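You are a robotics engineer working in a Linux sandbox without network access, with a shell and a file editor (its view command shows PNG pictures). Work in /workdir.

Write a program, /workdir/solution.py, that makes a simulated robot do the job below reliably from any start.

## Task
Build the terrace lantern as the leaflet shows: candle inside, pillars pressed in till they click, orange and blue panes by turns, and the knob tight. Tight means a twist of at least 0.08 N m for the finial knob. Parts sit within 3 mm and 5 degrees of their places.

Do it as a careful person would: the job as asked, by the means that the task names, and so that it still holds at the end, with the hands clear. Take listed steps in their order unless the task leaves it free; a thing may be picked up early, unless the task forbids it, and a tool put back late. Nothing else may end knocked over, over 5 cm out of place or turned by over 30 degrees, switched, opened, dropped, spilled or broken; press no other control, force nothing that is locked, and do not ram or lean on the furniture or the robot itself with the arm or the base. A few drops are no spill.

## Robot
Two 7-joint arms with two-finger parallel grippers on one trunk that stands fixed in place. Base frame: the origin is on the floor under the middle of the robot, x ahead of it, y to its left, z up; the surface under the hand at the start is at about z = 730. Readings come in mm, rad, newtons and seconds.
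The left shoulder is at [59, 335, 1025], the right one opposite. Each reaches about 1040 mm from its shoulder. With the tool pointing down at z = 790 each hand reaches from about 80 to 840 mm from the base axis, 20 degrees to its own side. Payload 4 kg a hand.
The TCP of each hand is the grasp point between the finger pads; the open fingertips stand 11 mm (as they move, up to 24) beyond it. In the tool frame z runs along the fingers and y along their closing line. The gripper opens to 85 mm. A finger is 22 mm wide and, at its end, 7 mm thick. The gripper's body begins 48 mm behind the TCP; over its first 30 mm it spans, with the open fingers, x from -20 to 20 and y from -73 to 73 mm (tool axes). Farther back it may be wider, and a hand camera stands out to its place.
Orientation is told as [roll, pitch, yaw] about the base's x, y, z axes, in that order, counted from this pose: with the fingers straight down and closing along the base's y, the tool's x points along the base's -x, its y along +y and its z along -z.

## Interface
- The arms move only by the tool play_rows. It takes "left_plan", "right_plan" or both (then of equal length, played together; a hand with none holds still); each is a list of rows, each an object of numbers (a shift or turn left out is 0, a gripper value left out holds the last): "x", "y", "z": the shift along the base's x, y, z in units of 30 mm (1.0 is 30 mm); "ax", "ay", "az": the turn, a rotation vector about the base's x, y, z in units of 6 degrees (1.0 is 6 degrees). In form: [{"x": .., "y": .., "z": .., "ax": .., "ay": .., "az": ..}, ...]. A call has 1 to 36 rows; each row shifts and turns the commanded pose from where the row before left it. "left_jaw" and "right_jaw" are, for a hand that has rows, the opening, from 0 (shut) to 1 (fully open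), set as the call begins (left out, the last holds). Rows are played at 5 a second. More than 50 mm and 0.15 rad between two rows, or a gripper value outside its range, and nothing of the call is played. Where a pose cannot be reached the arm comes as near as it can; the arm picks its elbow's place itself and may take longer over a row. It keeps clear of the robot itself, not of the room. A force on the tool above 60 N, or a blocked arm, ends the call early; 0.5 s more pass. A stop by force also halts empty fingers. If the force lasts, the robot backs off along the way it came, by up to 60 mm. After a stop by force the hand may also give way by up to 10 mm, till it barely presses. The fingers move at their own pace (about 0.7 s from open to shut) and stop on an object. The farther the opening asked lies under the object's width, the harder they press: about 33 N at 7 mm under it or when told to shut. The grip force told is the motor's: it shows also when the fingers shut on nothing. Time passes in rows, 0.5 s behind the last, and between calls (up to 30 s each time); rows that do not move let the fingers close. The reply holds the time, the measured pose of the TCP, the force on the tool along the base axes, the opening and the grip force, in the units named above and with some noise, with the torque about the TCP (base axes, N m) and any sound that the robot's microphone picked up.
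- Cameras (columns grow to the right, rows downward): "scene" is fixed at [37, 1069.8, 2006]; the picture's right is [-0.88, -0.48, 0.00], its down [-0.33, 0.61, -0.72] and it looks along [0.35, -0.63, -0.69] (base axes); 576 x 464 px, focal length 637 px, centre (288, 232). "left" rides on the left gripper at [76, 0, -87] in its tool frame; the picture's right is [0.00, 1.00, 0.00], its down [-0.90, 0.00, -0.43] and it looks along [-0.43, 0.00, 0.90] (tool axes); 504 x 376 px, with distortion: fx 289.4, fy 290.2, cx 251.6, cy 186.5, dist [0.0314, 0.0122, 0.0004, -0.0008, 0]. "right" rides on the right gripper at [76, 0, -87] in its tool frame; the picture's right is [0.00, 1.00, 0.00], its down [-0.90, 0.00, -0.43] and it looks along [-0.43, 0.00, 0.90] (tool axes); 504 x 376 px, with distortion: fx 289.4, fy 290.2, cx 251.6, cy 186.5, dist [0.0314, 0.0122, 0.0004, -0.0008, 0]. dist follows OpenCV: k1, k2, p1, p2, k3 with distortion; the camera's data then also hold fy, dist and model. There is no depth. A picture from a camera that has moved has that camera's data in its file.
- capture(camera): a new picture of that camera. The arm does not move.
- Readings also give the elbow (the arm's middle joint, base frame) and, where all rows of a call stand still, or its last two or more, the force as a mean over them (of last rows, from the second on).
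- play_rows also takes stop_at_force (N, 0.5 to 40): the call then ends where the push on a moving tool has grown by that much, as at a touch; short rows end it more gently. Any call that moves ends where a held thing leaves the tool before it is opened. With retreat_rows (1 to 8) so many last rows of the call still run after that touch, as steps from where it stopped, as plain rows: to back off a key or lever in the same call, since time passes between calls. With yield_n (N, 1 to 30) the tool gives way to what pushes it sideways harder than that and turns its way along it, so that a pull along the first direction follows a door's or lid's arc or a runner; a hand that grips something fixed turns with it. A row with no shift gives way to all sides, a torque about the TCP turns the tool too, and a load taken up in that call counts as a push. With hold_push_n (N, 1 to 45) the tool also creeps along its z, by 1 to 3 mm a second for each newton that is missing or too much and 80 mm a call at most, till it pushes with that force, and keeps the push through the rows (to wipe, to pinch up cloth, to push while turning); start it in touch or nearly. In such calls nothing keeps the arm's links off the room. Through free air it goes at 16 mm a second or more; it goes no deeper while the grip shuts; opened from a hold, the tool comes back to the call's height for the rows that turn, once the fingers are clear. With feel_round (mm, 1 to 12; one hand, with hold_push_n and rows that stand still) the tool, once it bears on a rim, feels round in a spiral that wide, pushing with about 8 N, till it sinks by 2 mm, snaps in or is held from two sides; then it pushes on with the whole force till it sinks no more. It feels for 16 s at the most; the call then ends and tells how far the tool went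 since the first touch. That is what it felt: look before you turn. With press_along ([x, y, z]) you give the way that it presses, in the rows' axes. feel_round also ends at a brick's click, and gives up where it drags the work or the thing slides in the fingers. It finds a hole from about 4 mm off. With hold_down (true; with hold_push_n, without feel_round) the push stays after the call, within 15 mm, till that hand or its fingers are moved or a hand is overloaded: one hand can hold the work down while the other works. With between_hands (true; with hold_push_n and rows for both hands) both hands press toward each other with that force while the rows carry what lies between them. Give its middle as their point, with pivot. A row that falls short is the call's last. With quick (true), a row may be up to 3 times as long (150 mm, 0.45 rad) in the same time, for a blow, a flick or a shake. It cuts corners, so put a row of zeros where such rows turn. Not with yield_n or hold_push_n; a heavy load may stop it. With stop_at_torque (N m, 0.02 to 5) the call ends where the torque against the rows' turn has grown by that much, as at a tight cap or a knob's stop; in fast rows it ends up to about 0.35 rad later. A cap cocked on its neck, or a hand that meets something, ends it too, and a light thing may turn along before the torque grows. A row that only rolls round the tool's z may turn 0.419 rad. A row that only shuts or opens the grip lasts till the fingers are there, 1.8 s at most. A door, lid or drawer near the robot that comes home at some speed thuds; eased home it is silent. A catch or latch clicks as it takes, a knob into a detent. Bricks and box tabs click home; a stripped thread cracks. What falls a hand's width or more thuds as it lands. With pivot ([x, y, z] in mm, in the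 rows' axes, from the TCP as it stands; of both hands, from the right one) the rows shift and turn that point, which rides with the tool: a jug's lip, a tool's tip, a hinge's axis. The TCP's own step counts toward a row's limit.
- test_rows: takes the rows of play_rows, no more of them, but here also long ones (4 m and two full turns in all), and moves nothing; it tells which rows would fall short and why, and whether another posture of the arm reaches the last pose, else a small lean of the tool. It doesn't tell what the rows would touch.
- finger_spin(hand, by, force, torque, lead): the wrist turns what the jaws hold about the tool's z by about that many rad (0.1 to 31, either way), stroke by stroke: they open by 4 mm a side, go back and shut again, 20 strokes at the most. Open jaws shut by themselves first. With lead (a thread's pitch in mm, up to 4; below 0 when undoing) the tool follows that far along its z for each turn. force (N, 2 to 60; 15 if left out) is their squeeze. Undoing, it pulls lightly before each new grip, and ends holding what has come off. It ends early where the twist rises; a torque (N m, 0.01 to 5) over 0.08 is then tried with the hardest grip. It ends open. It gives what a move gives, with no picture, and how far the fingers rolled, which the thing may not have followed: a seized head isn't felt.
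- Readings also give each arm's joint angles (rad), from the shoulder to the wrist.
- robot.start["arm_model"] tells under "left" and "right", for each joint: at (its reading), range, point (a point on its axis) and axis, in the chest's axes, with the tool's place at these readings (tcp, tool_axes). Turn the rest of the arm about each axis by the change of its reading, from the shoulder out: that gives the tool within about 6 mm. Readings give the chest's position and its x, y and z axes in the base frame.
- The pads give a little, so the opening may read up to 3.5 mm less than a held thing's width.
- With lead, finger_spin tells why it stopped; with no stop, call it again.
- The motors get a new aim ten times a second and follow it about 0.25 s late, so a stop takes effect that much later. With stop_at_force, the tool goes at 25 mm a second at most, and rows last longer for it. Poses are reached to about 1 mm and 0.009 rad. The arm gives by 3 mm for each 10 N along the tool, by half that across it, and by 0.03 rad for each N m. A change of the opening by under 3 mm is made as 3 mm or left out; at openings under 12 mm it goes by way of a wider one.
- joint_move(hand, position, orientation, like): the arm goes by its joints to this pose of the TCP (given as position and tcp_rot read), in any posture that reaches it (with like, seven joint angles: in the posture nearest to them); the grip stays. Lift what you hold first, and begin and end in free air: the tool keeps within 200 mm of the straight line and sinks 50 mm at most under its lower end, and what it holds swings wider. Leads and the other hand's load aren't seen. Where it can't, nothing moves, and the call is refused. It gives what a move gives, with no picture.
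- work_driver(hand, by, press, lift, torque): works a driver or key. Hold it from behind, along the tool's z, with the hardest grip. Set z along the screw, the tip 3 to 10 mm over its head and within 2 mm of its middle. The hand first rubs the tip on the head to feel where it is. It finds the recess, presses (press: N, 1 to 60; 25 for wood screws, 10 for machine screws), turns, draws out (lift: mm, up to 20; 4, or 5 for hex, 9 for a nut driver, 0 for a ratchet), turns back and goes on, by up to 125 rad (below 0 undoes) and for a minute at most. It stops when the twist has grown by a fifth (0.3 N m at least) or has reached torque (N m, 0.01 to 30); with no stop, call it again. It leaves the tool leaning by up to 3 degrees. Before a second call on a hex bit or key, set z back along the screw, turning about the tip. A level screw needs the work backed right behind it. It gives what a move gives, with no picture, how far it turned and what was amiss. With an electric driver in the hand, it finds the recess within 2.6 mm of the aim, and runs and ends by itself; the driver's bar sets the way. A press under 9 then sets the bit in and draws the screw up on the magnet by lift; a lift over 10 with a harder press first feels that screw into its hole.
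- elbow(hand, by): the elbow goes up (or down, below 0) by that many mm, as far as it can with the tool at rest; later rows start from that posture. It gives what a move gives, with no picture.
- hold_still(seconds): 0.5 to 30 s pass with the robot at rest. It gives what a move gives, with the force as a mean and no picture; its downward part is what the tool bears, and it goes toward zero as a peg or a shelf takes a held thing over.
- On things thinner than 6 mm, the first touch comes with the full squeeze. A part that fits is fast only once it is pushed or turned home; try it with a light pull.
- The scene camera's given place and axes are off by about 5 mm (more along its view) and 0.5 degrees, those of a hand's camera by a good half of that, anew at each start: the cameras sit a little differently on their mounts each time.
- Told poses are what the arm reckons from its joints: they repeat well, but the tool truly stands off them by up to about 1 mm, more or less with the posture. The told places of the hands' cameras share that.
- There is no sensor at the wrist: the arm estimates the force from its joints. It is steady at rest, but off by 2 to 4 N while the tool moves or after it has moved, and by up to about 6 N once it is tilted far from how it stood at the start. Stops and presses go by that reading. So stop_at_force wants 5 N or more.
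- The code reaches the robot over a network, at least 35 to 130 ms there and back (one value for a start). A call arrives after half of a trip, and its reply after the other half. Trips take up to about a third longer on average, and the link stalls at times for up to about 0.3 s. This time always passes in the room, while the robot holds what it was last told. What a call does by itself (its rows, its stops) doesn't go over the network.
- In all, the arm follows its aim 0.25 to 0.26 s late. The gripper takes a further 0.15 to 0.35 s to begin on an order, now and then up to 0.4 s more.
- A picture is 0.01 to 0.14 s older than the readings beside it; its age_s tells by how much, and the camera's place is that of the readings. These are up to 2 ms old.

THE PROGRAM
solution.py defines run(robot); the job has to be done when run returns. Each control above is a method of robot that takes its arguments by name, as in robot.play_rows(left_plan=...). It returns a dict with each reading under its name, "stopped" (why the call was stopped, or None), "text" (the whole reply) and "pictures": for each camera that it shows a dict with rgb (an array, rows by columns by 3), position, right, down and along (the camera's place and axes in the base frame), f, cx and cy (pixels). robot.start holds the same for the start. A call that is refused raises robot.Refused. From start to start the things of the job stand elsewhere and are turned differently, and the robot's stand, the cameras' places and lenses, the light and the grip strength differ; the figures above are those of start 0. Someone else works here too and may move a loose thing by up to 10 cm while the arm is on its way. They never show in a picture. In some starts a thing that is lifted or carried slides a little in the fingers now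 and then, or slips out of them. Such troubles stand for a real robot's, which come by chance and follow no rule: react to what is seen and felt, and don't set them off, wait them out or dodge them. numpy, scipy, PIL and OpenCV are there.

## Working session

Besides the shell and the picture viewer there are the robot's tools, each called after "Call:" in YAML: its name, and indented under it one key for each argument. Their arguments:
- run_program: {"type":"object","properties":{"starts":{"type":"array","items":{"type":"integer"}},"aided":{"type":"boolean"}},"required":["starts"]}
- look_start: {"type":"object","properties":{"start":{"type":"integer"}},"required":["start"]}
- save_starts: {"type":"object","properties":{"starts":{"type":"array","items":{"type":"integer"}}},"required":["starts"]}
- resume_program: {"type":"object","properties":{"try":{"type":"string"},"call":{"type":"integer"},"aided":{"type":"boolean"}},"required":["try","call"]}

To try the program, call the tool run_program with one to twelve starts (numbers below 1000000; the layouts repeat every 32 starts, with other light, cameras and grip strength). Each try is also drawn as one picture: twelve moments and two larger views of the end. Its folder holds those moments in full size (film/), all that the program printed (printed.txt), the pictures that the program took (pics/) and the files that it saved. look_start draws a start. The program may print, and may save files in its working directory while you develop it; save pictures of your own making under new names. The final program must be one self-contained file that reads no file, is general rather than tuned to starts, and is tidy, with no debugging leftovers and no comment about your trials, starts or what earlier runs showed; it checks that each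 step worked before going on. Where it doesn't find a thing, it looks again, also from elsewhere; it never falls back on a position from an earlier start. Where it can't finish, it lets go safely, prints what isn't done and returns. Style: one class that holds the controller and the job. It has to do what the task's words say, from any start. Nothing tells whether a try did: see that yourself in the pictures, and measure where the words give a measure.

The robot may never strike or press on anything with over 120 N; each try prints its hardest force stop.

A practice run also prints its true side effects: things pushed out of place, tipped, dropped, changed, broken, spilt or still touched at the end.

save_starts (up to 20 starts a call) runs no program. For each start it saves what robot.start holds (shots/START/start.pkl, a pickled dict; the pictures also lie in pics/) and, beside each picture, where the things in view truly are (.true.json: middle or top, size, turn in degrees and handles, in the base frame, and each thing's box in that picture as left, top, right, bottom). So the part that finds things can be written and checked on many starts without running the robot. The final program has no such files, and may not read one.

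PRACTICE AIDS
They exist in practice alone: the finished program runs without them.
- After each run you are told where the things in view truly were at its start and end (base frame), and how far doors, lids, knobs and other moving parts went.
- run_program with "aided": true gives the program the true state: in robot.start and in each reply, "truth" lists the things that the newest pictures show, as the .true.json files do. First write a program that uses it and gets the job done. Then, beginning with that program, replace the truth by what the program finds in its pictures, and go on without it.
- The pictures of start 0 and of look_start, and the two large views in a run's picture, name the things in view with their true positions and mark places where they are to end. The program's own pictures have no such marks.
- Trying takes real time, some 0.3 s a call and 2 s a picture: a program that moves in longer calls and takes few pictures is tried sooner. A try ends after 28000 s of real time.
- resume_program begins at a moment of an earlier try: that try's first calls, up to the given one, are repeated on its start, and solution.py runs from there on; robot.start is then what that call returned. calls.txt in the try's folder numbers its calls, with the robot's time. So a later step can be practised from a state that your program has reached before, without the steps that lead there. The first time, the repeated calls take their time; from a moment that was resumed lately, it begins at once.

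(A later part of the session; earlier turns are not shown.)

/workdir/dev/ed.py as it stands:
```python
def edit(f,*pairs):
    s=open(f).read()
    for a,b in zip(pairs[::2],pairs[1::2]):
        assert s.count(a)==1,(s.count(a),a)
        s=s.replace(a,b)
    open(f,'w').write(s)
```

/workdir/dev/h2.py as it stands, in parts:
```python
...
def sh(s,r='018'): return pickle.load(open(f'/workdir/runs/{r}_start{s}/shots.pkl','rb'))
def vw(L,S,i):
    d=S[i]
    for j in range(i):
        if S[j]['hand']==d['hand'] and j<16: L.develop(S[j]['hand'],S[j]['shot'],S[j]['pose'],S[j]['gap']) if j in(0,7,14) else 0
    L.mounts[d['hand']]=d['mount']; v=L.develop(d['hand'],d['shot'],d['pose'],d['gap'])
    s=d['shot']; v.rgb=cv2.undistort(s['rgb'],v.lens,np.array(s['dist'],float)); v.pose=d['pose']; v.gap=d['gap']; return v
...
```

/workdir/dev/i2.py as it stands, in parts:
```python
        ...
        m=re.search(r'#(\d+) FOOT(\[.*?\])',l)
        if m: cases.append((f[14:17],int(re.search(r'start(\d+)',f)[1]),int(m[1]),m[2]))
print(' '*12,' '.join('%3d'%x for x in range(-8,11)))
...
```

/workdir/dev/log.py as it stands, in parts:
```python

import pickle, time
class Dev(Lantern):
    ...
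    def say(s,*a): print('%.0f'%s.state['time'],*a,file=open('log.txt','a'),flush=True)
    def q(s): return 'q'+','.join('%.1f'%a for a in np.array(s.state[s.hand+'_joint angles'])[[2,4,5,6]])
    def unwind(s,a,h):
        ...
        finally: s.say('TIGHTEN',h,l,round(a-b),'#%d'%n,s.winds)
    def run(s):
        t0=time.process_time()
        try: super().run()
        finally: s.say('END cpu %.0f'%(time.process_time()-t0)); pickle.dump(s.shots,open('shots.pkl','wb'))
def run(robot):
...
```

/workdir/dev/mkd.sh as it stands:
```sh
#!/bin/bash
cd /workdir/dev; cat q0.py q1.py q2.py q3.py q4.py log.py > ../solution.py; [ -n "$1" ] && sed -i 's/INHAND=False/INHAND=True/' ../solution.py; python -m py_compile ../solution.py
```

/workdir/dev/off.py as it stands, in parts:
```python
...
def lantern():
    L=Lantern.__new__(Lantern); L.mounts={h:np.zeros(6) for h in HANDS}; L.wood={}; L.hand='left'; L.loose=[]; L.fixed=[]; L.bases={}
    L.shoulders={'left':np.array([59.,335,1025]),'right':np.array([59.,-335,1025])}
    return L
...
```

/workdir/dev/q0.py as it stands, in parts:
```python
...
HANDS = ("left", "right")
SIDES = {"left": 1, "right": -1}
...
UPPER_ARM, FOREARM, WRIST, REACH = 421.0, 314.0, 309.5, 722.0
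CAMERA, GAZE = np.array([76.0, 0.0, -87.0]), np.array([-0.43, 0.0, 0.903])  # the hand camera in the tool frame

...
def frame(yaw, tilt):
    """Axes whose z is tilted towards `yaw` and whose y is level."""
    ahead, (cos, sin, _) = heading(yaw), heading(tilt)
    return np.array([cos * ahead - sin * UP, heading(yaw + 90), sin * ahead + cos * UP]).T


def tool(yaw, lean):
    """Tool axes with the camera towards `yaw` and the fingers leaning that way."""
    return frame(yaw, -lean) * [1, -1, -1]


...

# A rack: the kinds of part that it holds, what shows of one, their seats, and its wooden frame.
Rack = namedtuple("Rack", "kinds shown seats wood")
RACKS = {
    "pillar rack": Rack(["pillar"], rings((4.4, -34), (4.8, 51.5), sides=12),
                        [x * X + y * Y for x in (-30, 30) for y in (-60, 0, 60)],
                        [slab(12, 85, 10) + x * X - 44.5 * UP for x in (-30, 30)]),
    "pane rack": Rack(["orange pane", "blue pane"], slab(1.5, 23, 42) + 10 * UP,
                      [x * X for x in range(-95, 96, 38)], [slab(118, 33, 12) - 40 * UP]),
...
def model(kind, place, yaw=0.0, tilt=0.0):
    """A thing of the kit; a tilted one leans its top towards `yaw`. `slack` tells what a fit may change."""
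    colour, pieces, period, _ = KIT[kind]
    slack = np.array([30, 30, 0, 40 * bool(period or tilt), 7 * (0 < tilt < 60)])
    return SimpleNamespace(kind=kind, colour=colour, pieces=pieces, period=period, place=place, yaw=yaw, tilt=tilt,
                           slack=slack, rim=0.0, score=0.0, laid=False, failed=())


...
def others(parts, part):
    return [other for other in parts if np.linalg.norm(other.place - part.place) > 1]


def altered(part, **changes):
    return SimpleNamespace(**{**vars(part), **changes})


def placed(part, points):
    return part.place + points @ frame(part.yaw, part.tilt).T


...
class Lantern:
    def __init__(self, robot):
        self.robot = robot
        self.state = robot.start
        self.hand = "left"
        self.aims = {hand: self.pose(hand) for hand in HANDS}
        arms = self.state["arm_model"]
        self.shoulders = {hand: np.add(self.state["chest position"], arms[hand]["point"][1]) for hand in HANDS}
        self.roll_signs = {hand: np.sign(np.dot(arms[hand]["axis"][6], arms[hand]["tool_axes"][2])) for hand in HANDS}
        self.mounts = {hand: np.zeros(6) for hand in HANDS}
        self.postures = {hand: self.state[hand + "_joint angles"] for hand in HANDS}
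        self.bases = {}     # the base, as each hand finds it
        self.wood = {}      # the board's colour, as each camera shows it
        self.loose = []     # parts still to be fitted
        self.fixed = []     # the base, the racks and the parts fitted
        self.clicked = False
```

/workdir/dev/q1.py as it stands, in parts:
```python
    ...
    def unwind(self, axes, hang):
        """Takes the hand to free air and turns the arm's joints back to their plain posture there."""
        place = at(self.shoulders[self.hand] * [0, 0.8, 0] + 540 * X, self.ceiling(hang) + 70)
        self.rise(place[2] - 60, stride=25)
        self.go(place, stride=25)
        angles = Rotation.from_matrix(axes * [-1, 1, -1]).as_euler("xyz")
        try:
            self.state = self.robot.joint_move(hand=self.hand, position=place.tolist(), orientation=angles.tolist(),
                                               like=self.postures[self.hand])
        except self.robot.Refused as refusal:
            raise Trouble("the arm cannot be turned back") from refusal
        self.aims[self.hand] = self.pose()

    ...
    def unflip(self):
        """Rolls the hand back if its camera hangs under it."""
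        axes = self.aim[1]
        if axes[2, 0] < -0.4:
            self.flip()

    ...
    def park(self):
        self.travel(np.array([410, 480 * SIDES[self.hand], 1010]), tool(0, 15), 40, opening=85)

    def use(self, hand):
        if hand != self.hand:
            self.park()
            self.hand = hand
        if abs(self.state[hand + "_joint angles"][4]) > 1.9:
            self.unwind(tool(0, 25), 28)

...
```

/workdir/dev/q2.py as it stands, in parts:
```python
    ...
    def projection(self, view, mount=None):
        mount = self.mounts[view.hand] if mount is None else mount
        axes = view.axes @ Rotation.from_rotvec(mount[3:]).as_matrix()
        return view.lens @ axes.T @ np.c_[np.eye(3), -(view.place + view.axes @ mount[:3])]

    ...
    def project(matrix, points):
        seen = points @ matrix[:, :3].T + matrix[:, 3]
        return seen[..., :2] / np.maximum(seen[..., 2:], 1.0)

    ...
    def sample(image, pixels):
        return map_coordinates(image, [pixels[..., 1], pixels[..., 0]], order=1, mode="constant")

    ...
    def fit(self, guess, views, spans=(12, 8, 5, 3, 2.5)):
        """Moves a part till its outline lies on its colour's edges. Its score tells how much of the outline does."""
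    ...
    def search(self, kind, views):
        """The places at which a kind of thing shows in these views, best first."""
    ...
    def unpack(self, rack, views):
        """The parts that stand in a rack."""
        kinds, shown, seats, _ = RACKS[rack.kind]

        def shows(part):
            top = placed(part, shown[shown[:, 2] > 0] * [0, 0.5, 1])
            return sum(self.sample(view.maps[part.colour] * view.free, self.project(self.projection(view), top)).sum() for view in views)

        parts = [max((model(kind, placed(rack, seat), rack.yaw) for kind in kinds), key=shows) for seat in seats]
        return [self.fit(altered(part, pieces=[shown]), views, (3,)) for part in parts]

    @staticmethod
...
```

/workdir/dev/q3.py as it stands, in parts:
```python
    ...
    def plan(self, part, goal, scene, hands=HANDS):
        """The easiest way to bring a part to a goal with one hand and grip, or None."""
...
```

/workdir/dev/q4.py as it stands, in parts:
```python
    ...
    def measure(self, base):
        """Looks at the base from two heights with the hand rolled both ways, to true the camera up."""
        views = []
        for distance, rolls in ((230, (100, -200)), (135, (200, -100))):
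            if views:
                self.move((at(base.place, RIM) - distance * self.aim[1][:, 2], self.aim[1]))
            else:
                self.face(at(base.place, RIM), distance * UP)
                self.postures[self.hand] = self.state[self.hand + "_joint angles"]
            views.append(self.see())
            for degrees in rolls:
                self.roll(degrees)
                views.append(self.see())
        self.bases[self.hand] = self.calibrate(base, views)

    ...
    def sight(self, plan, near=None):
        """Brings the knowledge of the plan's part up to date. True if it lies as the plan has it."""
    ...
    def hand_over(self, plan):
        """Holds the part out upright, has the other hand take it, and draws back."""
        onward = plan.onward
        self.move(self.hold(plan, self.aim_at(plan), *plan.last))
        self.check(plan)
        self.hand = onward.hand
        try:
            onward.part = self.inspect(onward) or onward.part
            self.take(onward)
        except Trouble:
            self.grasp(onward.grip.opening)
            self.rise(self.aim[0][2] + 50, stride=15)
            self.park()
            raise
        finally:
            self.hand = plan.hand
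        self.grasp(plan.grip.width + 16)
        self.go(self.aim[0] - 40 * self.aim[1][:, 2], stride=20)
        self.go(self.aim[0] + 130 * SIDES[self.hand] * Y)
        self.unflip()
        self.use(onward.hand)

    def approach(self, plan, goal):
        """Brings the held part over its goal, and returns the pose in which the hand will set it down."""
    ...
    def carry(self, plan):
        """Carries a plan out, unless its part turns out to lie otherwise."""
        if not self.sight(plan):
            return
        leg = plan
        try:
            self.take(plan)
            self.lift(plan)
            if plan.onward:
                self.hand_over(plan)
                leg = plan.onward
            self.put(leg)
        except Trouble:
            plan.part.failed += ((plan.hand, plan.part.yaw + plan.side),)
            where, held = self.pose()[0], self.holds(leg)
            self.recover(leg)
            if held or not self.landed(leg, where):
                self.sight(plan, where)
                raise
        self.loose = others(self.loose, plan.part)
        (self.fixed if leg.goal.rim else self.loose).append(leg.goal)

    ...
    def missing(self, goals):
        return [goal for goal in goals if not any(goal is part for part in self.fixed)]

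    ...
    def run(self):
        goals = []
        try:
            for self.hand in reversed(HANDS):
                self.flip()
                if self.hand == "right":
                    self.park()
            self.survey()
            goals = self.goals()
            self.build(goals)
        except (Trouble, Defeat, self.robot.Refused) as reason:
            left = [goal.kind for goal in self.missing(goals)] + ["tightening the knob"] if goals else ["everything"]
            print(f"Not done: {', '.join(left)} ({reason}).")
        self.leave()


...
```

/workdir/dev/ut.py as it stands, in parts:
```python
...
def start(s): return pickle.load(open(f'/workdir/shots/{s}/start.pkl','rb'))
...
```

View /workdir/v/a.png

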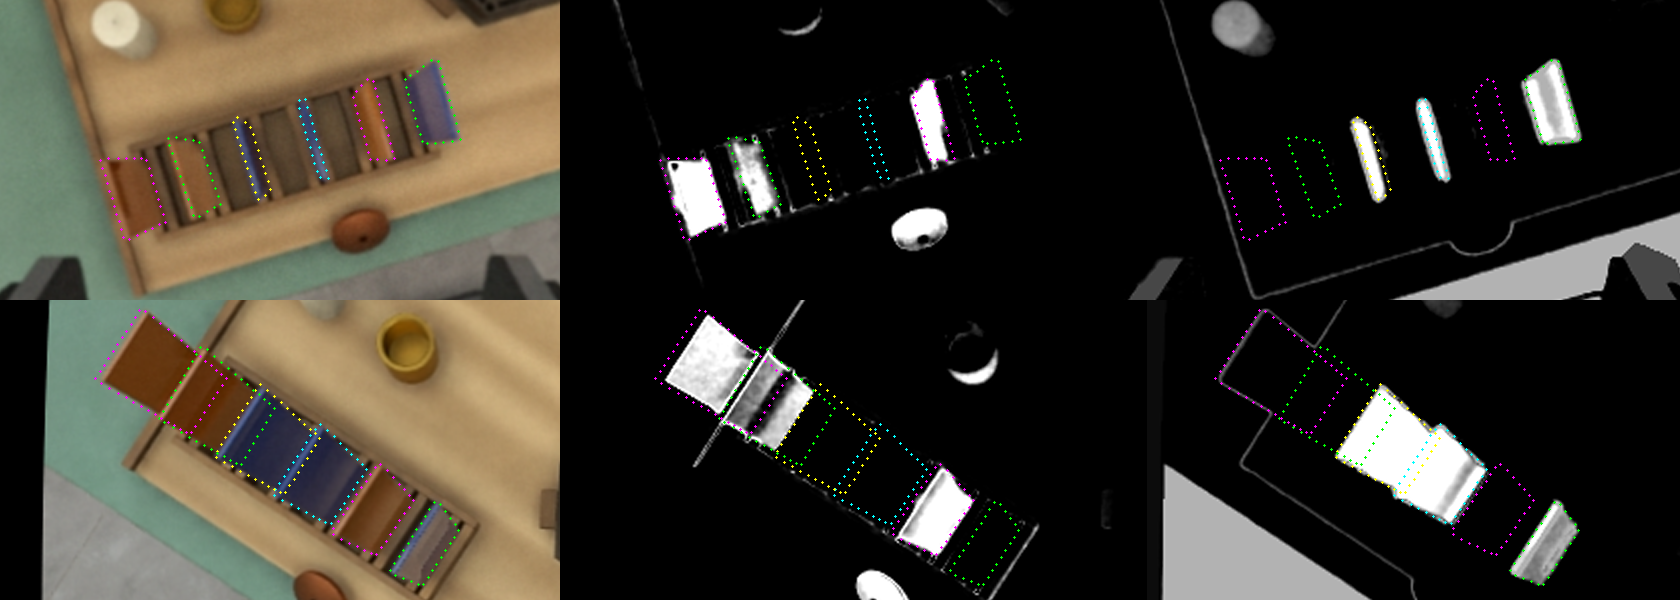

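```bash
cd /workdir/dev && cp q0.py old/q0_34.py; cp q1.py old/q1_34.py; cp q2.py old/q2_34.py; cp q4.py old/q4_34.py; python3 - <<'E'
from ed import edit
edit('q0.py','''CAMERA, GAZE =''','''POSTURE = [0, 0.5, 0, 1.4, 0, 1.0, 0]   # the joint angles (rad) of an arm that is not wound up
CAMERA, GAZE =''',
'''        self.postures = {hand: self.state[hand + "_joint angles"] for hand in HANDS}
''','',
'''# A rack: the kinds of part that it holds, what shows of one, their seats, and its wooden frame.''','''# A rack: the parts that it holds, what shows of one, their seats, and its wooden frame.''',
'Rack(["pillar"], rings','Rack(["pillar"] * 6, rings',
'Rack(["orange pane", "blue pane"], slab','Rack(["orange pane"] * 3 + ["blue pane"] * 3, slab',
'''if np.linalg.norm(other.place - part.place) > 1]''','''if other.kind != part.kind or np.linalg.norm(other.place - part.place) > 1]''')
edit('q1.py','''            self.state = self.robot.joint_move(hand=self.hand, position=place.tolist(), orientation=angles.tolist(),
                                               like=self.postures[self.hand])''','''            self.state = self.robot.joint_move(hand=self.hand, position=place.tolist(), orientation=angles.tolist(), like=POSTURE)''',
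'np.array([410, 480 * SIDES[self.hand], 1010]), tool(0, 15)','np.array([470, 490 * SIDES[self.hand], 1010]), tool(0, 5)',
'''        if abs(self.state[hand + "_joint angles"][4]) > 1.9:''','''        if np.abs(self.state[hand + "_joint angles"][:5:2]).max() > 1.7:''')
edit('q2.py','''        """The parts that stand in a rack."""
        kinds, shown, seats, _ = RACKS[rack.kind]

        def shows(part):
            top = placed(part, shown[shown[:, 2] > 0] * [0, 0.5, 1])
            return sum(self.sample(view.maps[part.colour] * view.free, self.project(self.projection(view), top)).sum() for view in views)

        parts = [max((model(kind, placed(rack, seat), rack.yaw) for kind in kinds), key=shows) for seat in seats]
        return [self.fit(altered(part, pieces=[shown]), views, (3,)) for part in parts]
''','''        """The parts that stand in a rack; the bluest ones come last."""
        kinds, shown, seats, _ = RACKS[rack.kind]
        top = np.array(list(product([0], (-12, 0, 12), (42, 46, 50))))

        def blueness(seat):
            return sum(self.sample((view.maps["blue"] - view.maps["orange"]) * view.free,
                                   self.project(self.projection(view), placed(rack, seat + top))).sum() for view in views)

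        parts = [model(kind, placed(rack, seat), rack.yaw) for kind, seat in zip(kinds, sorted(seats, key=blueness))]
        return [self.fit(altered(part, pieces=[shown]), views, (3,)) for part in parts]
''')
edit('q4.py','''                self.postures[self.hand] = self.state[self.hand + "_joint angles"]
''','',
'''        self.unflip()
        self.use(onward.hand)
''','''        self.unflip()
        self.park()
        self.hand = onward.hand
''',
'''        if not self.sight(plan):
            return
        leg = plan
''','''        try:
            if self.sight(plan):
                self.bring(plan)
        except Trouble:
            plan.part.failed += ((plan.hand, plan.part.yaw + plan.side),)
            raise

    def bring(self, plan):
        """Takes a part to the plan's goal; after a mishap, finds out where the part is."""
        leg = plan
''','''            plan.part.failed += ((plan.hand, plan.part.yaw + plan.side),)
            where, held''','''            where, held''',
'''        except (Trouble, Defeat, self.robot.Refused) as reason:
            left''','''        except Exception as reason:
            left''')
edit('log.py',"def q(s): return 'q'+','.join('%.1f'%a for a in np.array(s.state[s.hand+'_joint angles'])[[2,4,5,6]])","def q(s): return 'q'+','.join('%.1f'%a for a in np.array(s.state[s.hand+'_joint angles'])[[0,1,2,4,5,6]])",
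"    def run(s):","""    def missing(s,g):
        if sys.exc_info()[0] and not isinstance(sys.exc_info()[1],(Trouble,Defeat)): s.say('TROUBLE BUG',traceback.format_exc())
        return super().missing(g)
    def run(s):""","import pickle, time","import pickle, time, sys, traceback")
E
cat > i5.py <<'E'
from h2 import *
import glob,re
for f in sorted(glob.glob('/workdir/runs/03[14]_start*/shots.pkl')):
    r,s=f[14:17],int(re.search(r'start(\d+)',f)[1]); L=lantern(); S=sh(s,r); V=[vw(L,S,i) for i in (7,14,15)]
    b=np.array(re.search(r'base left \[(.*?)\]',open(f.replace('shots.pkl','log.txt')).read())[1].split(),float)
    L.bases={'left':model('base',b)}; L.fixed=[L.bases['left']]; out=[]
    for kind in RACKS:
        racks=L.search(kind,V)[:3]; C=[L.unpack(k,V) for k in racks]; m=[min(p.score for p in P) for P in C]
        if not C: out.append('NONE'); continue
        P=sorted(C[np.argmax(m)],key=lambda p:p.place[1]); out.append((''.join(p.kind[0] for p in P),(racks[np.argmax(m)].place-b)[:2].round().tolist(),np.round(sorted(m)[::-1],2).tolist()))
    print(s,*out,flush=True)
E
python3 i5.py
```

```text
256 ('pppppp', [-99.0, -194.0], [0.8]) ('bobboo', [-105.0, 195.0], [0.67, 0.14, 0.03])
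257 ('pppppp', [-100.0, -195.0], [0.84]) ('bobboo', [-104.0, 195.0], [0.63, 0.14, 0.01])
258 ('pppppp', [-100.0, -194.0], [0.66]) ('bobboo', [-103.0, 194.0], [0.65, 0.12, 0.02])
259 ('pppppp', [-100.0, -195.0], [0.84]) ('bobboo', [-105.0, 195.0], [0.48, 0.06, 0.02])
260 ('pppppp', [-99.0, -196.0], [0.89]) ('bobboo', [-105.0, 194.0], [0.52, 0.15, 0.02])
261 ('pppppp', [-100.0, -194.0], [0.82]) ('bobboo', [-104.0, 194.0], [0.7, 0.14, 0.02])
262 ('pppppp', [-99.0, -196.0], [0.82]) ('bobboo', [-104.0, 194.0], [0.53, 0.17, 0.02])
263 ('pppppp', [-99.0, -196.0], [0.75]) ('bobboo', [-103.0, 194.0], [0.44, 0.12, 0.03])
264 ('pppppp', [-99.0, -195.0], [0.78]) ('bobboo', [-104.0, 194.0], [0.59, 0.12, 0.02])
265 ('pppppp', [-100.0, -195.0], [0.62]) ('bobboo', [-102.0, 194.0], [0.54, 0.02, 0.01])
266 ('pppppp', [-100.0, -196.0], [0.85]) ('bobboo', [-105.0, 194.0], [0.48, 0.15, 0.03])
267 ('pppppp', [-99.0, -195.0], [0.79]) ('bobboo', [-103.0, 195.0], [0.52, 0.14, 0.01])
268 ('pppppp', [-99.0, -195.0], [0.88]) ('bobboo', [-103.0, 195.0], [0.6, 0.16, 0.03])
269 ('pppppp', [-100.0, -196.0], [0.79]) ('bobboo', [-104.0, 194.0], [0.54, 0.13, 0.03])
270 ('pppppp', [-99.0, -196.0], [0.75]) ('bobboo', [-104.0, 194.0], [0.62, 0.13, 0.02])
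271 ('pppppp', [-99.0, -195.0], [0.75]) ('bobboo', [-103.0, 195.0], [0.55, 0.14, 0.04])
272 ('pppppp', [-100.0, -194.0], [0.78]) ('bobboo', [-104.0, 194.0], [0.65, 0.12, 0.01])
273 ('pppppp', [-99.0, -197.0], [0.8]) ('bobboo', [-102.0, 194.0], [0.35, 0.13])
274 ('pppppp', [-101.0, -194.0], [0.8]) ('bobboo', [-106.0, 195.0], [0.52, 0.16, 0.04])
275 ('pppppp', [-100.0, -196.0], [0.85]) ('bobboo', [-105.0, 194.0], [0.61, 0.02, 0.02])
276 ('pppppp', [-100.0, -195.0], [0.85]) ('bobboo', [-104.0, 195.0], [0.53, 0.13, 0.03])
277 ('pppppp', [-100.0, -197.0], [0.79]) ('bobboo', [-106.0, 194.0], [0.34, 0.11, 0.0])
278 ('pppppp', [-99.0, -195.0], [0.81]) ('bobboo', [-104.0, 195.0], [0.37, 0.03])
279 ('pppppp', [-99.0, -196.0], [0.76]) ('bobboo', [-104.0, 194.0], [0.6, 0.14, 0.02])
```

```bash
cd /workdir/dev && ./mkd.sh
```

```text
(no output)
```

Call:
run_program:
  starts: [280,281,282,283,284,285,286,287,275,310,289,294]

```text
start 280: the program ran to its end; ended at 943 s after 572 calls; force stops 0; side effects: none; picture: runs/035_start280/film.png
truly, at the start (base frame, mm): candle cup middle [699.0, 190.0, 756.0], turned -90.0 degrees; candle middle [699.0, 265.0, 770.0], turned -90.0 degrees; orange glass pane middle [589.0, 280.0, 797.0], turned 0.0 degrees; blue glass pane middle [589.0, 204.0, 797.0], turned 0.0 degrees; orange glass pane middle [589.0, 242.0, 797.0], turned 0.0 degrees; blue glass pane middle [589.0, 166.0, 797.0], turned 0.0 degrees; orange glass pane middle [589.0, 128.0, 797.0], turned 0.0 degrees; blue glass pane middle [589.0, 90.0, 797.0], turned 0.0 degrees; lantern roof middle [721.0, -260.0, 786.0], turned 109.0 degrees; copper cowl middle [513.0, 54.0, 746.0], turned 103.0 degrees; lantern pillar middle [564.0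, -145.0, 799.0], turned -90.0 degrees; lantern pillar middle [564.0, -205.0, 799.0], turned -90.0 degrees; lantern pillar middle [564.0, -265.0, 799.0], turned -90.0 degrees; lantern pillar middle [624.0, -145.0, 799.0], turned -90.0 degrees; lantern pillar middle [624.0, -205.0, 799.0], turned -90.0 degrees; lantern pillar middle [624.0, -265.0, 799.0], turned -90.0 degrees
truly, at the end (base frame, mm): candle cup middle [694.0, -11.0, 760.0], turned -75.0 degrees; candle middle [695.0, -11.0, 778.0], turned -109.0 degrees; orange glass pane middle [670.0, 34.0, 801.0], turned 28.0 degrees; blue glass pane middle [644.0, -10.0, 801.0], turned 88.0 degrees; orange glass pane middle [667.0, -53.0, 801.0], turned -31.0 degrees; blue glass pane middle [717.0, -55.0, 801.0], turned 28.0 degrees; orange glass pane middle [744.0, -11.0, 801.0], turned 88.0 degrees; blue glass pane middle [720.0, 33.0, 801.0], turned -32.0 degrees; lantern roof middle [694.0, -11.0, 888.0], turned 149.0 degrees; copper cowl middle [694.0, -10.0, 916.0], turned 136.0 degrees; lantern pillar middle [745.0, 17.0, 804.0], turned -77.0 degrees; lantern pillar middle [696.0, 48.0, 804.0], turned -77.0 degrees; lantern pillar middle [645.0, 20.0, 804.0], turned -76.0 degrees; lantern pillar middle [692.0, -68.0, 804.0], turned -92.0 degrees; lantern pillar middle [743.0, -41.0, 804.0], turned -90.0 degrees; lantern pillar middle [643.0, -38.0, 804.0], turned -92.0 degrees

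start 281: the program ran to its end; ended at 1032 s after 641 calls; force stops 0; side effects: none; picture: runs/035_start281/film.png
truly, at the start (base frame, mm): candle cup middle [749.0, 240.0, 756.0], turned -90.0 degrees; candle middle [749.0, 315.0, 770.0], turned -90.0 degrees; orange glass pane middle [639.0, 330.0, 797.0], turned 0.0 degrees; blue glass pane middle [639.0, 254.0, 797.0], turned 0.0 degrees; orange glass pane middle [639.0, 292.0, 797.0], turned 0.0 degrees; blue glass pane middle [639.0, 216.0, 797.0], turned 0.0 degrees; orange glass pane middle [639.0, 178.0, 797.0], turned 0.0 degrees; blue glass pane middle [639.0, 140.0, 797.0], turned 0.0 degrees; lantern roof middle [783.0, -191.0, 786.0], turned -168.0 degrees; lantern pillar middle [614.0, -95.0, 799.0], turned -90.0 degrees; lantern pillar middle [614.0, -155.0, 799.0], turned -90.0 degrees; lantern pillar middle [614.0, -215.0, 799.0], turned -90.0 degrees; lantern pillar middle [674.0, -95.0, 799.0], turned -90.0 degrees; lantern pillar middle [674.0, -155.0, 799.0], turned -90.0 degrees; lantern pillar middle [674.0, -215.0, 799.0], turned -90.0 degrees; finial knob middle [576.0, 16.0, 757.0], turned 55.0 degrees
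truly, at the end (base frame, mm): orange glass pane middle [720.0, 84.0, 801.0], turned 29.0 degrees; blue glass pane middle [694.0, 41.0, 801.0], turned -91.0 degrees; blue glass pane middle [770.0, 83.0, 801.0], turned -31.0 degrees; lantern roof middle [744.0, 40.0, 888.0], turned -153.0 degrees; copper cowl middle [744.0, 39.0, 916.0], turned -94.0 degrees; lantern pillar middle [746.0, 98.0, 804.0], turned -91.0 degrees; lantern pillar middle [695.0, 70.0, 804.0], turned -76.0 degrees; lantern pillar middle [693.0, 12.0, 804.0], turned -76.0 degrees; finial knob middle [744.0, 40.0, 936.0], turned 145.0 degrees

start 282: the program ran to its end; ended at 1030 s after 668 calls; force stops 0; side effects: none; picture: runs/035_start282/film.png
truly, at the start (base frame, mm): candle cup middle [572.0, 199.0, 756.0], turned -152.0 degrees; candle middle [749.0, 265.0, 770.0], turned -90.0 degrees; orange glass pane middle [639.0, 280.0, 797.0], turned 0.0 degrees; blue glass pane middle [639.0, 204.0, 797.0], turned 0.0 degrees; orange glass pane middle [639.0, 242.0, 797.0], turned 0.0 degrees; blue glass pane middle [639.0, 166.0, 797.0], turned 0.0 degrees; orange glass pane middle [639.0, 128.0, 797.0], turned 0.0 degrees; blue glass pane middle [639.0, 90.0, 797.0], turned 0.0 degrees; lantern roof middle [815.0, -220.0, 786.0], turned -14.0 degrees; copper cowl middle [565.0, 107.0, 748.0], turned 61.0 degrees; lantern pillar middle [614.0, -145.0, 799.0], turned -90.0 degrees; lantern pillar middle [614.0, -205.0, 799.0], turned -90.0 degrees; lantern pillar middle [614.0, -265.0, 799.0], turned -90.0 degrees; lantern pillar middle [674.0, -145.0, 799.0], turned -90.0 degrees; lantern pillar middle [674.0, -205.0, 799.0], turned -90.0 degrees;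 lantern pillar middle [674.0, -265.0, 799.0], turned -90.0 degrees
truly, at the end (base frame, mm): candle cup middle [744.0, -11.0, 760.0], turned -153.0 degrees; candle middle [743.0, -11.0, 778.0], turned -109.0 degrees; orange glass pane middle [720.0, 34.0, 801.0], turned 28.0 degrees; blue glass pane middle [694.0, -10.0, 801.0], turned 88.0 degrees; orange glass pane middle [718.0, -52.0, 801.0], turned -32.0 degrees; blue glass pane middle [767.0, -55.0, 801.0], turned 28.0 degrees; orange glass pane middle [794.0, -11.0, 801.0], turned -92.0 degrees; blue glass pane middle [770.0, 32.0, 801.0], turned -32.0 degrees; lantern roof middle [745.0, -11.0, 888.0], turned 28.0 degrees; copper cowl middle [745.0, -11.0, 916.0], turned 86.0 degrees; lantern pillar middle [742.0, -68.0, 804.0], turned -91.0 degrees; lantern pillar middle [695.0, 20.0, 804.0], turned -92.0 degrees; lantern pillar middle [693.0, -38.0, 804.0], turned -92.0 degrees; lantern pillar middle [793.0, -41.0, 804.0], turned -92.0 degrees; lantern pillar middle [746.0, 48.0, 804.0], turned -92.0 degrees; lantern pillar middle [795.0, 17.0, 804.0], turned -92.0 degrees

start 283: the program ran to its end; ended at 854 s after 514 calls; force stops 0; side effects: lantern knob on the floor; picture: runs/035_start283/film.png
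truly, at the start (base frame, mm): candle cup middle [506.0, 181.0, 750.0], turned -100.0 degrees; candle middle [699.0, 215.0, 770.0], turned -90.0 degrees; orange glass pane middle [589.0, 230.0, 797.0], turned 0.0 degrees; blue glass pane middle [589.0, 154.0, 797.0], turned 0.0 degrees; orange glass pane middle [589.0, 192.0, 797.0], turned 0.0 degrees; blue glass pane middle [589.0, 116.0, 797.0], turned 0.0 degrees; orange glass pane middle [589.0, 78.0, 797.0], turned 0.0 degrees; blue glass pane middle [589.0, 40.0, 797.0], turned 0.0 degrees; lantern roof middle [734.0, -275.0, 786.0], turned -90.0 degrees; copper cowl middle [529.0, -64.0, 749.0], turned 114.0 degrees; lantern pillar middle [564.0, -195.0, 799.0], turned -90.0 degrees; lantern pillar middle [564.0, -255.0, 799.0], turned -90.0 degrees; lantern pillar middle [564.0, -315.0, 799.0], turned -90.0 degrees; lantern pillar middle [624.0, -195.0, 799.0], turned -90.0 degrees; lantern pillar middle [624.0, -255.0, 799.0], turned -90.0 degrees; lantern pillar middle [624.0, -315.0, 799.0], turned -90.0 degrees
truly, at the end (base frame, mm): blue glass pane middle [645.0, -59.0, 801.0], turned 90.0 degrees; orange glass pane middle [668.0, -17.0, 801.0], turned 30.0 degrees; blue glass pane middle [718.0, -16.0, 801.0], turned -30.0 degrees; lantern roof middle [694.0, -60.0, 888.0], turned -90.0 degrees; copper cowl middle [694.0, -59.0, 916.0], turned 114.0 degrees; lantern pillar middle [643.0, -31.0, 804.0], turned -91.0 degrees; lantern pillar middle [744.0, -31.0, 804.0], turned -75.0 degrees; lantern pillar middle [694.0, -2.0, 804.0], turned -76.0 degrees
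Not done: knob, tightening the knob (the knob is not to be seen).

start 284: the program ran to its end; ended at 1056 s after 633 calls; force stops 0; side effects: none; picture: runs/035_start284/film.png
truly, at the start (base frame, mm): candle cup middle [749.0, 190.0, 756.0], turned -90.0 degrees; candle middle [749.0, 265.0, 770.0], turned -90.0 degrees; orange glass pane middle [639.0, 280.0, 797.0], turned 0.0 degrees; blue glass pane middle [639.0, 204.0, 797.0], turned 0.0 degrees; orange glass pane middle [639.0, 242.0, 797.0], turned 0.0 degrees; blue glass pane middle [639.0, 166.0, 797.0], turned 0.0 degrees; orange glass pane middle [639.0, 128.0, 797.0], turned 0.0 degrees; blue glass pane middle [639.0, 90.0, 797.0], turned 0.0 degrees; lantern roof middle [778.0, -218.0, 786.0], turned 8.0 degrees; copper cowl middle [570.0, 58.0, 749.0], turned 121.0 degrees; lantern pillar middle [614.0, -145.0, 799.0], turned -90.0 degrees; lantern pillar middle [614.0, -205.0, 799.0], turned -90.0 degrees; lantern pillar middle [614.0, -265.0, 799.0], turned -90.0 degrees; lantern pillar middle [674.0, -145.0, 799.0], turned -90.0 degrees; lantern pillar middle [674.0, -205.0, 799.0], turned -90.0 degrees; lantern pillar middle [674.0, -265.0, 799.0], turned -90.0 degrees
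truly, at the end (base frame, mm): candle cup middle [744.0, -11.0, 760.0], turned -76.0 degrees; candle middle [744.0, -10.0, 778.0], turned -107.0 degrees; blue glass pane middle [694.0, -10.0, 801.0], turned -92.0 degrees; orange glass pane middle [718.0, -53.0, 801.0], turned -32.0 degrees; blue glass pane middle [770.0, 32.0, 801.0], turned -32.0 degrees; orange glass pane middle [794.0, -13.0, 801.0], turned -92.0 degrees; blue glass pane middle [768.0, -55.0, 801.0], turned 28.0 degrees; lantern roof middle [744.0, -11.0, 888.0], turned 29.0 degrees; copper cowl middle [745.0, -11.0, 916.0], turned 120.0 degrees; lantern pillar middle [695.0, 20.0, 804.0], turned -90.0 degrees; lantern pillar middle [693.0, -38.0, 804.0], turned -90.0 degrees; lantern pillar middle [795.0, 17.0, 804.0], turned -105.0 degrees; lantern pillar middle [793.0, -41.0, 804.0], turned -87.0 degrees; lantern pillar middle [742.0, -68.0, 804.0], turned -90.0 degrees; finial knob middle [744.0, -11.0, 936.0], turned 87.0 degrees

start 285: the program ran to its end; ended at 954 s after 575 calls; force stops 0; side effects: none; picture: runs/035_start285/film.png
truly, at the start (base frame, mm): candle cup middle [575.0, -23.0, 756.0], turned 57.0 degrees; candle middle [699.0, 265.0, 770.0], turned -90.0 degrees; orange glass pane middle [589.0, 280.0, 797.0], turned 0.0 degrees; blue glass pane middle [589.0, 204.0, 797.0], turned 0.0 degrees; orange glass pane middle [589.0, 242.0, 797.0], turned 0.0 degrees; blue glass pane middle [589.0, 166.0, 797.0], turned 0.0 degrees; orange glass pane middle [589.0, 128.0, 797.0], turned 0.0 degrees; blue glass pane middle [589.0, 90.0, 797.0], turned 0.0 degrees; lantern roof middle [734.0, -225.0, 786.0], turned -90.0 degrees; copper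 cowl middle [803.0, -53.0, 749.0], turned -171.0 degrees; lantern pillar middle [564.0, -145.0, 799.0], turned -90.0 degrees; lantern pillar middle [564.0, -205.0, 799.0], turned -90.0 degrees; lantern pillar middle [564.0, -265.0, 799.0], turned -90.0 degrees; lantern pillar middle [624.0, -145.0, 799.0], turned -90.0 degrees; lantern pillar middle [624.0, -205.0, 799.0], turned -90.0 degrees; lantern pillar middle [624.0, -265.0, 799.0], turned -90.0 degrees
truly, at the end (base frame, mm): orange glass pane middle [670.0, 34.0, 801.0], turned 28.0 degrees; blue glass pane middle [644.0, -9.0, 801.0], turned -92.0 degrees; blue glass pane middle [720.0, 33.0, 801.0], turned -32.0 degrees; lantern roof middle [694.0, -10.0, 888.0], turned -90.0 degrees; copper cowl middle [694.0, -10.0, 916.0], turned -167.0 degrees; lantern pillar middle [696.0, 48.0, 804.0], turned -76.0 degrees; lantern pillar middle [745.0, 18.0, 804.0], turned -76.0 degrees; lantern pillar middle [645.0, 20.0, 804.0], turned -76.0 degrees; finial knob middle [694.0, -10.0, 936.0], turned 145.0 degrees

start 286: the program ran to its end; ended at 880 s after 523 calls; force stops 0; side effects: none; picture: runs/035_start286/film.png
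truly, at the start (base frame, mm): candle cup middle [749.0, 340.0, 756.0], turned -90.0 degrees; candle middle [749.0, 415.0, 770.0], turned -90.0 degrees; orange glass pane middle [639.0, 430.0, 797.0], turned 0.0 degrees; blue glass pane middle [639.0, 354.0, 797.0], turned 0.0 degrees; orange glass pane middle [639.0, 392.0, 797.0], turned 0.0 degrees; blue glass pane middle [639.0, 316.0, 797.0], turned 0.0 degrees; orange glass pane middle [639.0, 278.0, 797.0], turned 0.0 degrees; blue glass pane middle [639.0, 240.0, 797.0], turned 0.0 degrees; lantern roof middle [805.0, -102.0, 786.0], turned 118.0 degrees; copper cowl middle [605.0, 155.0, 749.0], turned -135.0 degrees; lantern pillar middle [614.0, 5.0, 799.0], turned -90.0 degrees; lantern pillar middle [614.0, -55.0, 799.0], turned -90.0 degrees; lantern pillar middle [614.0, -115.0, 799.0], turned -90.0 degrees; lantern pillar middle [674.0, 5.0, 799.0], turned -90.0 degrees; lantern pillar middle [674.0, -55.0, 799.0], turned -90.0 degrees; lantern pillar middle [674.0, -115.0, 799.0], turned -90.0 degrees
truly, at the end (base frame, mm): blue glass pane middle [769.0, 97.0, 801.0], turned 29.0 degrees; lantern roof middle [744.0, 140.0, 888.0], turned 151.0 degrees; copper cowl middle [743.0, 140.0, 916.0], turned -123.0 degrees; lantern pillar middle [794.0, 110.0, 804.0], turned -76.0 degrees; finial knob middle [744.0, 140.0, 936.0], turned 31.0 degrees

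start 287: the program ran to its end; ended at 952 s after 597 calls; force stops 0; side effects: none; picture: runs/035_start287/film.png
truly, at the start (base frame, mm): candle cup middle [582.0, 186.0, 756.0], turned -92.0 degrees; candle middle [749.0, 365.0, 770.0], turned -90.0 degrees; orange glass pane middle [639.0, 380.0, 797.0], turned 0.0 degrees; blue glass pane middle [639.0, 304.0, 797.0], turned 0.0 degrees; orange glass pane middle [639.0, 342.0, 797.0], turned 0.0 degrees; blue glass pane middle [639.0, 266.0, 797.0], turned 0.0 degrees; orange glass pane middle [639.0, 228.0, 797.0], turned 0.0 degrees; blue glass pane middle [639.0, 190.0, 797.0], turned 0.0 degrees; lantern roof middle [812.0, -160.0, 786.0], turned 23.0 degrees; copper cowl middle [749.0, 215.0, 749.0], turned -90.0 degrees; lantern pillar middle [614.0, -45.0, 799.0], turned -90.0 degrees; lantern pillar middle [614.0, -105.0, 799.0], turned -90.0 degrees; lantern pillar middle [614.0, -165.0, 799.0], turned -90.0 degrees; lantern pillar middle [674.0, -45.0, 799.0], turned -90.0 degrees; lantern pillar middle [674.0, -105.0, 799.0], turned -90.0 degrees; lantern pillar middle [674.0, -165.0, 799.0], turned -90.0 degrees
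truly, at the end (base frame, mm): blue glass pane middle [769.0, 46.0, 801.0], turned 29.0 degrees; lantern roof middle [744.0, 90.0, 888.0], turned 31.0 degrees; copper cowl middle [744.0, 90.0, 916.0], turned -84.0 degrees; lantern pillar middle [794.0, 60.0, 804.0], turned -71.0 degrees; finial knob middle [744.0, 90.0, 936.0], turned 92.0 degrees

start 275: the program ran to its end; ended at 995 s after 636 calls; force stops 0; side effects: none; picture: runs/035_start275/film.png
truly, at the start (base frame, mm): candle cup middle [749.0, 190.0, 756.0], turned -90.0 degrees; candle middle [749.0, 265.0, 770.0], turned -90.0 degrees; orange glass pane middle [639.0, 280.0, 797.0], turned 0.0 degrees; blue glass pane middle [639.0, 204.0, 797.0], turned 0.0 degrees; orange glass pane middle [639.0, 242.0, 797.0], turned 0.0 degrees; blue glass pane middle [639.0, 166.0, 797.0], turned 0.0 degrees; orange glass pane middle [639.0, 128.0, 797.0], turned 0.0 degrees; blue glass pane middle [639.0, 90.0, 797.0], turned 0.0 degrees; lantern roof middle [780.0, -258.0, 786.0], turned -171.0 degrees; copper cowl middle [844.0, -71.0, 749.0], turned -7.0 degrees; lantern pillar middle [614.0, -145.0, 799.0], turned -90.0 degrees; lantern pillar middle [614.0, -205.0, 799.0], turned -90.0 degrees; lantern pillar middle [614.0, -265.0, 799.0], turned -90.0 degrees; lantern pillar middle [674.0, -145.0, 799.0], turned -90.0 degrees; lantern pillar middle [674.0, -205.0, 799.0], turned -90.0 degrees; lantern pillar middle [674.0, -265.0, 799.0], turned -90.0 degrees
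truly, at the end (base frame, mm): candle cup middle [744.0, -10.0, 760.0], turned -76.0 degrees; candle middle [744.0, -10.0, 778.0], turned -106.0 degrees; orange glass pane middle [720.0, 34.0, 801.0], turned 29.0 degrees; blue glass pane middle [693.0, -9.0, 801.0], turned 89.0 degrees; orange glass pane middle [718.0, -53.0, 801.0], turned -31.0 degrees; blue glass pane middle [768.0, -54.0, 801.0], turned 29.0 degrees; orange glass pane middle [794.0, -10.0, 801.0], turned -91.0 degrees; blue glass pane middle [770.0, 33.0, 801.0], turned -31.0 degrees; lantern roof middle [743.0, -10.0, 888.0], turned -150.0 degrees; copper cowl middle [743.0, -10.0, 916.0], turned 39.0 degrees; lantern pillar middle [743.0, -68.0, 804.0], turned -90.0 degrees; lantern pillar middle [693.0, -38.0, 804.0], turned -91.0 degrees; lantern pillar middle [694.0, 20.0, 804.0], turned -91.0 degrees; lantern pillar middle [794.0, -40.0, 804.0], turned -92.0 degrees; lantern pillar middle [794.0, 18.0, 804.0], turned -60.0 degrees; lantern pillar middle [745.0, 48.0, 804.0], turned -90.0 degrees

start 310: the program ran to its end; ended at 911 s after 556 calls; force stops 0; side effects: none; picture: runs/035_start310/film.png
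truly, at the start (base frame, mm): candle cup middle [699.0, 190.0, 756.0], turned -90.0 degrees; candle middle [699.0, 265.0, 770.0], turned -90.0 degrees; orange glass pane middle [589.0, 280.0, 797.0], turned 0.0 degrees; blue glass pane middle [589.0, 204.0, 797.0], turned 0.0 degrees; orange glass pane middle [589.0, 242.0, 797.0], turned 0.0 degrees; blue glass pane middle [589.0, 166.0, 797.0], turned 0.0 degrees; orange glass pane middle [589.0, 128.0, 797.0], turned 0.0 degrees; blue glass pane middle [589.0, 90.0, 797.0], turned 0.0 degrees; lantern roof middle [734.0, -225.0, 786.0], turned -90.0 degrees; copper cowl middle [516.0, 149.0, 748.0], turned 117.0 degrees; lantern pillar middle [564.0, -145.0, 799.0], turned -90.0 degrees; lantern pillar middle [564.0, -205.0, 799.0], turned -90.0 degrees; lantern pillar middle [564.0, -265.0, 799.0], turned -90.0 degrees; lantern pillar middle [624.0, -145.0, 799.0], turned -90.0 degrees; lantern pillar middle [624.0, -205.0, 799.0], turned -90.0 degrees; lantern pillar middle [624.0, -265.0, 799.0], turned -90.0 degrees
truly, at the end (base frame, mm): blue glass pane middle [644.0, -9.0, 801.0], turned 88.0 degrees; orange glass pane middle [670.0, 34.0, 801.0], turned 28.0 degrees; blue glass pane middle [720.0, 33.0, 801.0], turned -32.0 degrees; lantern roof middle [694.0, -10.0, 888.0], turned -93.0 degrees; copper cowl middle [694.0, -10.0, 916.0], turned -125.0 degrees; lantern pillar middle [745.0, 17.0, 804.0], turned -76.0 degrees; lantern pillar middle [643.0, -38.0, 804.0], turned -76.0 degrees; lantern pillar middle [696.0, 48.0, 804.0], turned -76.0 degrees; lantern pillar middle [645.0, 20.0, 804.0], turned -93.0 degrees; finial knob middle [694.0, -10.0, 936.0], turned 142.0 degrees

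start 289: the program ran to its end; ended at 871 s after 556 calls; force stops 0; side effects: none; picture: runs/035_start289/film.png
truly, at the start (base frame, mm): candle cup middle [699.0, 190.0, 756.0], turned -90.0 degrees; candle middle [699.0, 265.0, 770.0], turned -90.0 degrees; orange glass pane middle [589.0, 280.0, 797.0], turned 0.0 degrees; blue glass pane middle [589.0, 204.0, 797.0], turned 0.0 degrees; orange glass pane middle [589.0, 242.0, 797.0], turned 0.0 degrees; blue glass pane middle [589.0, 166.0, 797.0], turned 0.0 degrees; orange glass pane middle [589.0, 128.0, 797.0], turned 0.0 degrees; blue glass pane middle [589.0, 90.0, 797.0], turned 0.0 degrees; lantern roof middle [734.0, -225.0, 786.0], turned -90.0 degrees; copper cowl middle [521.0, -99.0, 749.0], turned 0.0 degrees; lantern pillar middle [564.0, -145.0, 799.0], turned -90.0 degrees; lantern pillar middle [564.0, -205.0, 799.0], turned -90.0 degrees; lantern pillar middle [564.0, -265.0, 799.0], turned -90.0 degrees; lantern pillar middle [624.0, -145.0, 799.0], turned -90.0 degrees; lantern pillar middle [624.0, -205.0, 799.0], turned -90.0 degrees; lantern pillar middle [624.0, -265.0, 799.0], turned -90.0 degrees
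truly, at the end (base frame, mm): candle cup middle [694.0, -9.0, 760.0], turned -75.0 degrees; candle middle [693.0, -10.0, 778.0], turned -105.0 degrees; blue glass pane middle [643.0, -9.0, 801.0], turned 90.0 degrees; orange glass pane middle [667.0, -53.0, 801.0], turned -30.0 degrees; blue glass pane middle [717.0, -54.0, 801.0], turned 30.0 degrees; orange glass pane middle [669.0, 34.0, 801.0], turned 30.0 degrees; blue glass pane middle [719.0, 33.0, 801.0], turned -30.0 degrees; lantern roof middle [693.0, -10.0, 888.0], turned -90.0 degrees; copper cowl middle [692.0, -10.0, 916.0], turned 19.0 degrees; lantern pillar middle [743.0, 19.0, 804.0], turned -75.0 degrees; lantern pillar middle [693.0, -68.0, 804.0], turned -75.0 degrees; lantern pillar middle [643.0, -39.0, 804.0], turned -75.0 degrees; lantern pillar middle [693.0, 48.0, 804.0], turned -90.0 degrees; lantern pillar middle [643.0, 19.0, 804.0], turned -90.0 degrees; finial knob middle [693.0, -10.0, 936.0], turned 149.0 degrees

start 294: the program ran to its end; ended at 924 s after 573 calls; force stops 0; side effects: none; picture: runs/035_start294/film.png
truly, at the start (base frame, mm): candle cup middle [521.0, 159.0, 756.0], turned -148.0 degrees; candle middle [699.0, 265.0, 770.0], turned -90.0 degrees; orange glass pane middle [589.0, 280.0, 797.0], turned 0.0 degrees; blue glass pane middle [589.0, 204.0, 797.0], turned 0.0 degrees; orange glass pane middle [589.0, 242.0, 797.0], turned 0.0 degrees; blue glass pane middle [589.0, 166.0, 797.0], turned 0.0 degrees; orange glass pane middle [589.0, 128.0, 797.0], turned 0.0 degrees; blue glass pane middle [589.0, 90.0, 797.0], turned 0.0 degrees; lantern roof middle [768.0, -244.0, 786.0], turned -176.0 degrees; copper cowl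 middle [802.0, -57.0, 749.0], turned 25.0 degrees; lantern pillar middle [564.0, -145.0, 799.0], turned -90.0 degrees; lantern pillar middle [564.0, -205.0, 799.0], turned -90.0 degrees; lantern pillar middle [564.0, -265.0, 799.0], turned -90.0 degrees; lantern pillar middle [624.0, -145.0, 799.0], turned -90.0 degrees; lantern pillar middle [624.0, -205.0, 799.0], turned -90.0 degrees; lantern pillar middle [624.0, -265.0, 799.0], turned -90.0 degrees
truly, at the end (base frame, mm): candle cup middle [694.0, -10.0, 760.0], turned -135.0 degrees; candle middle [694.0, -10.0, 778.0], turned -107.0 degrees; orange glass pane middle [670.0, 34.0, 801.0], turned 28.0 degrees; blue glass pane middle [644.0, -9.0, 801.0], turned 88.0 degrees; orange glass pane middle [668.0, -53.0, 801.0], turned -32.0 degrees; blue glass pane middle [718.0, -54.0, 801.0], turned 28.0 degrees; blue glass pane middle [720.0, 33.0, 801.0], turned -32.0 degrees; lantern roof middle [694.0, -10.0, 888.0], turned -153.0 degrees; copper cowl middle [694.0, -10.0, 916.0], turned 21.0 degrees; lantern pillar middle [692.0, -68.0, 804.0], turned -77.0 degrees; lantern pillar middle [643.0, -38.0, 804.0], turned -77.0 degrees; lantern pillar middle [696.0, 48.0, 804.0], turned -92.0 degrees; lantern pillar middle [743.0, -41.0, 804.0], turned -77.0 degrees; lantern pillar middle [645.0, 20.0, 804.0], turned -77.0 degrees; finial knob middle [694.0, -10.0, 936.0], turned 63.0 degrees
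```

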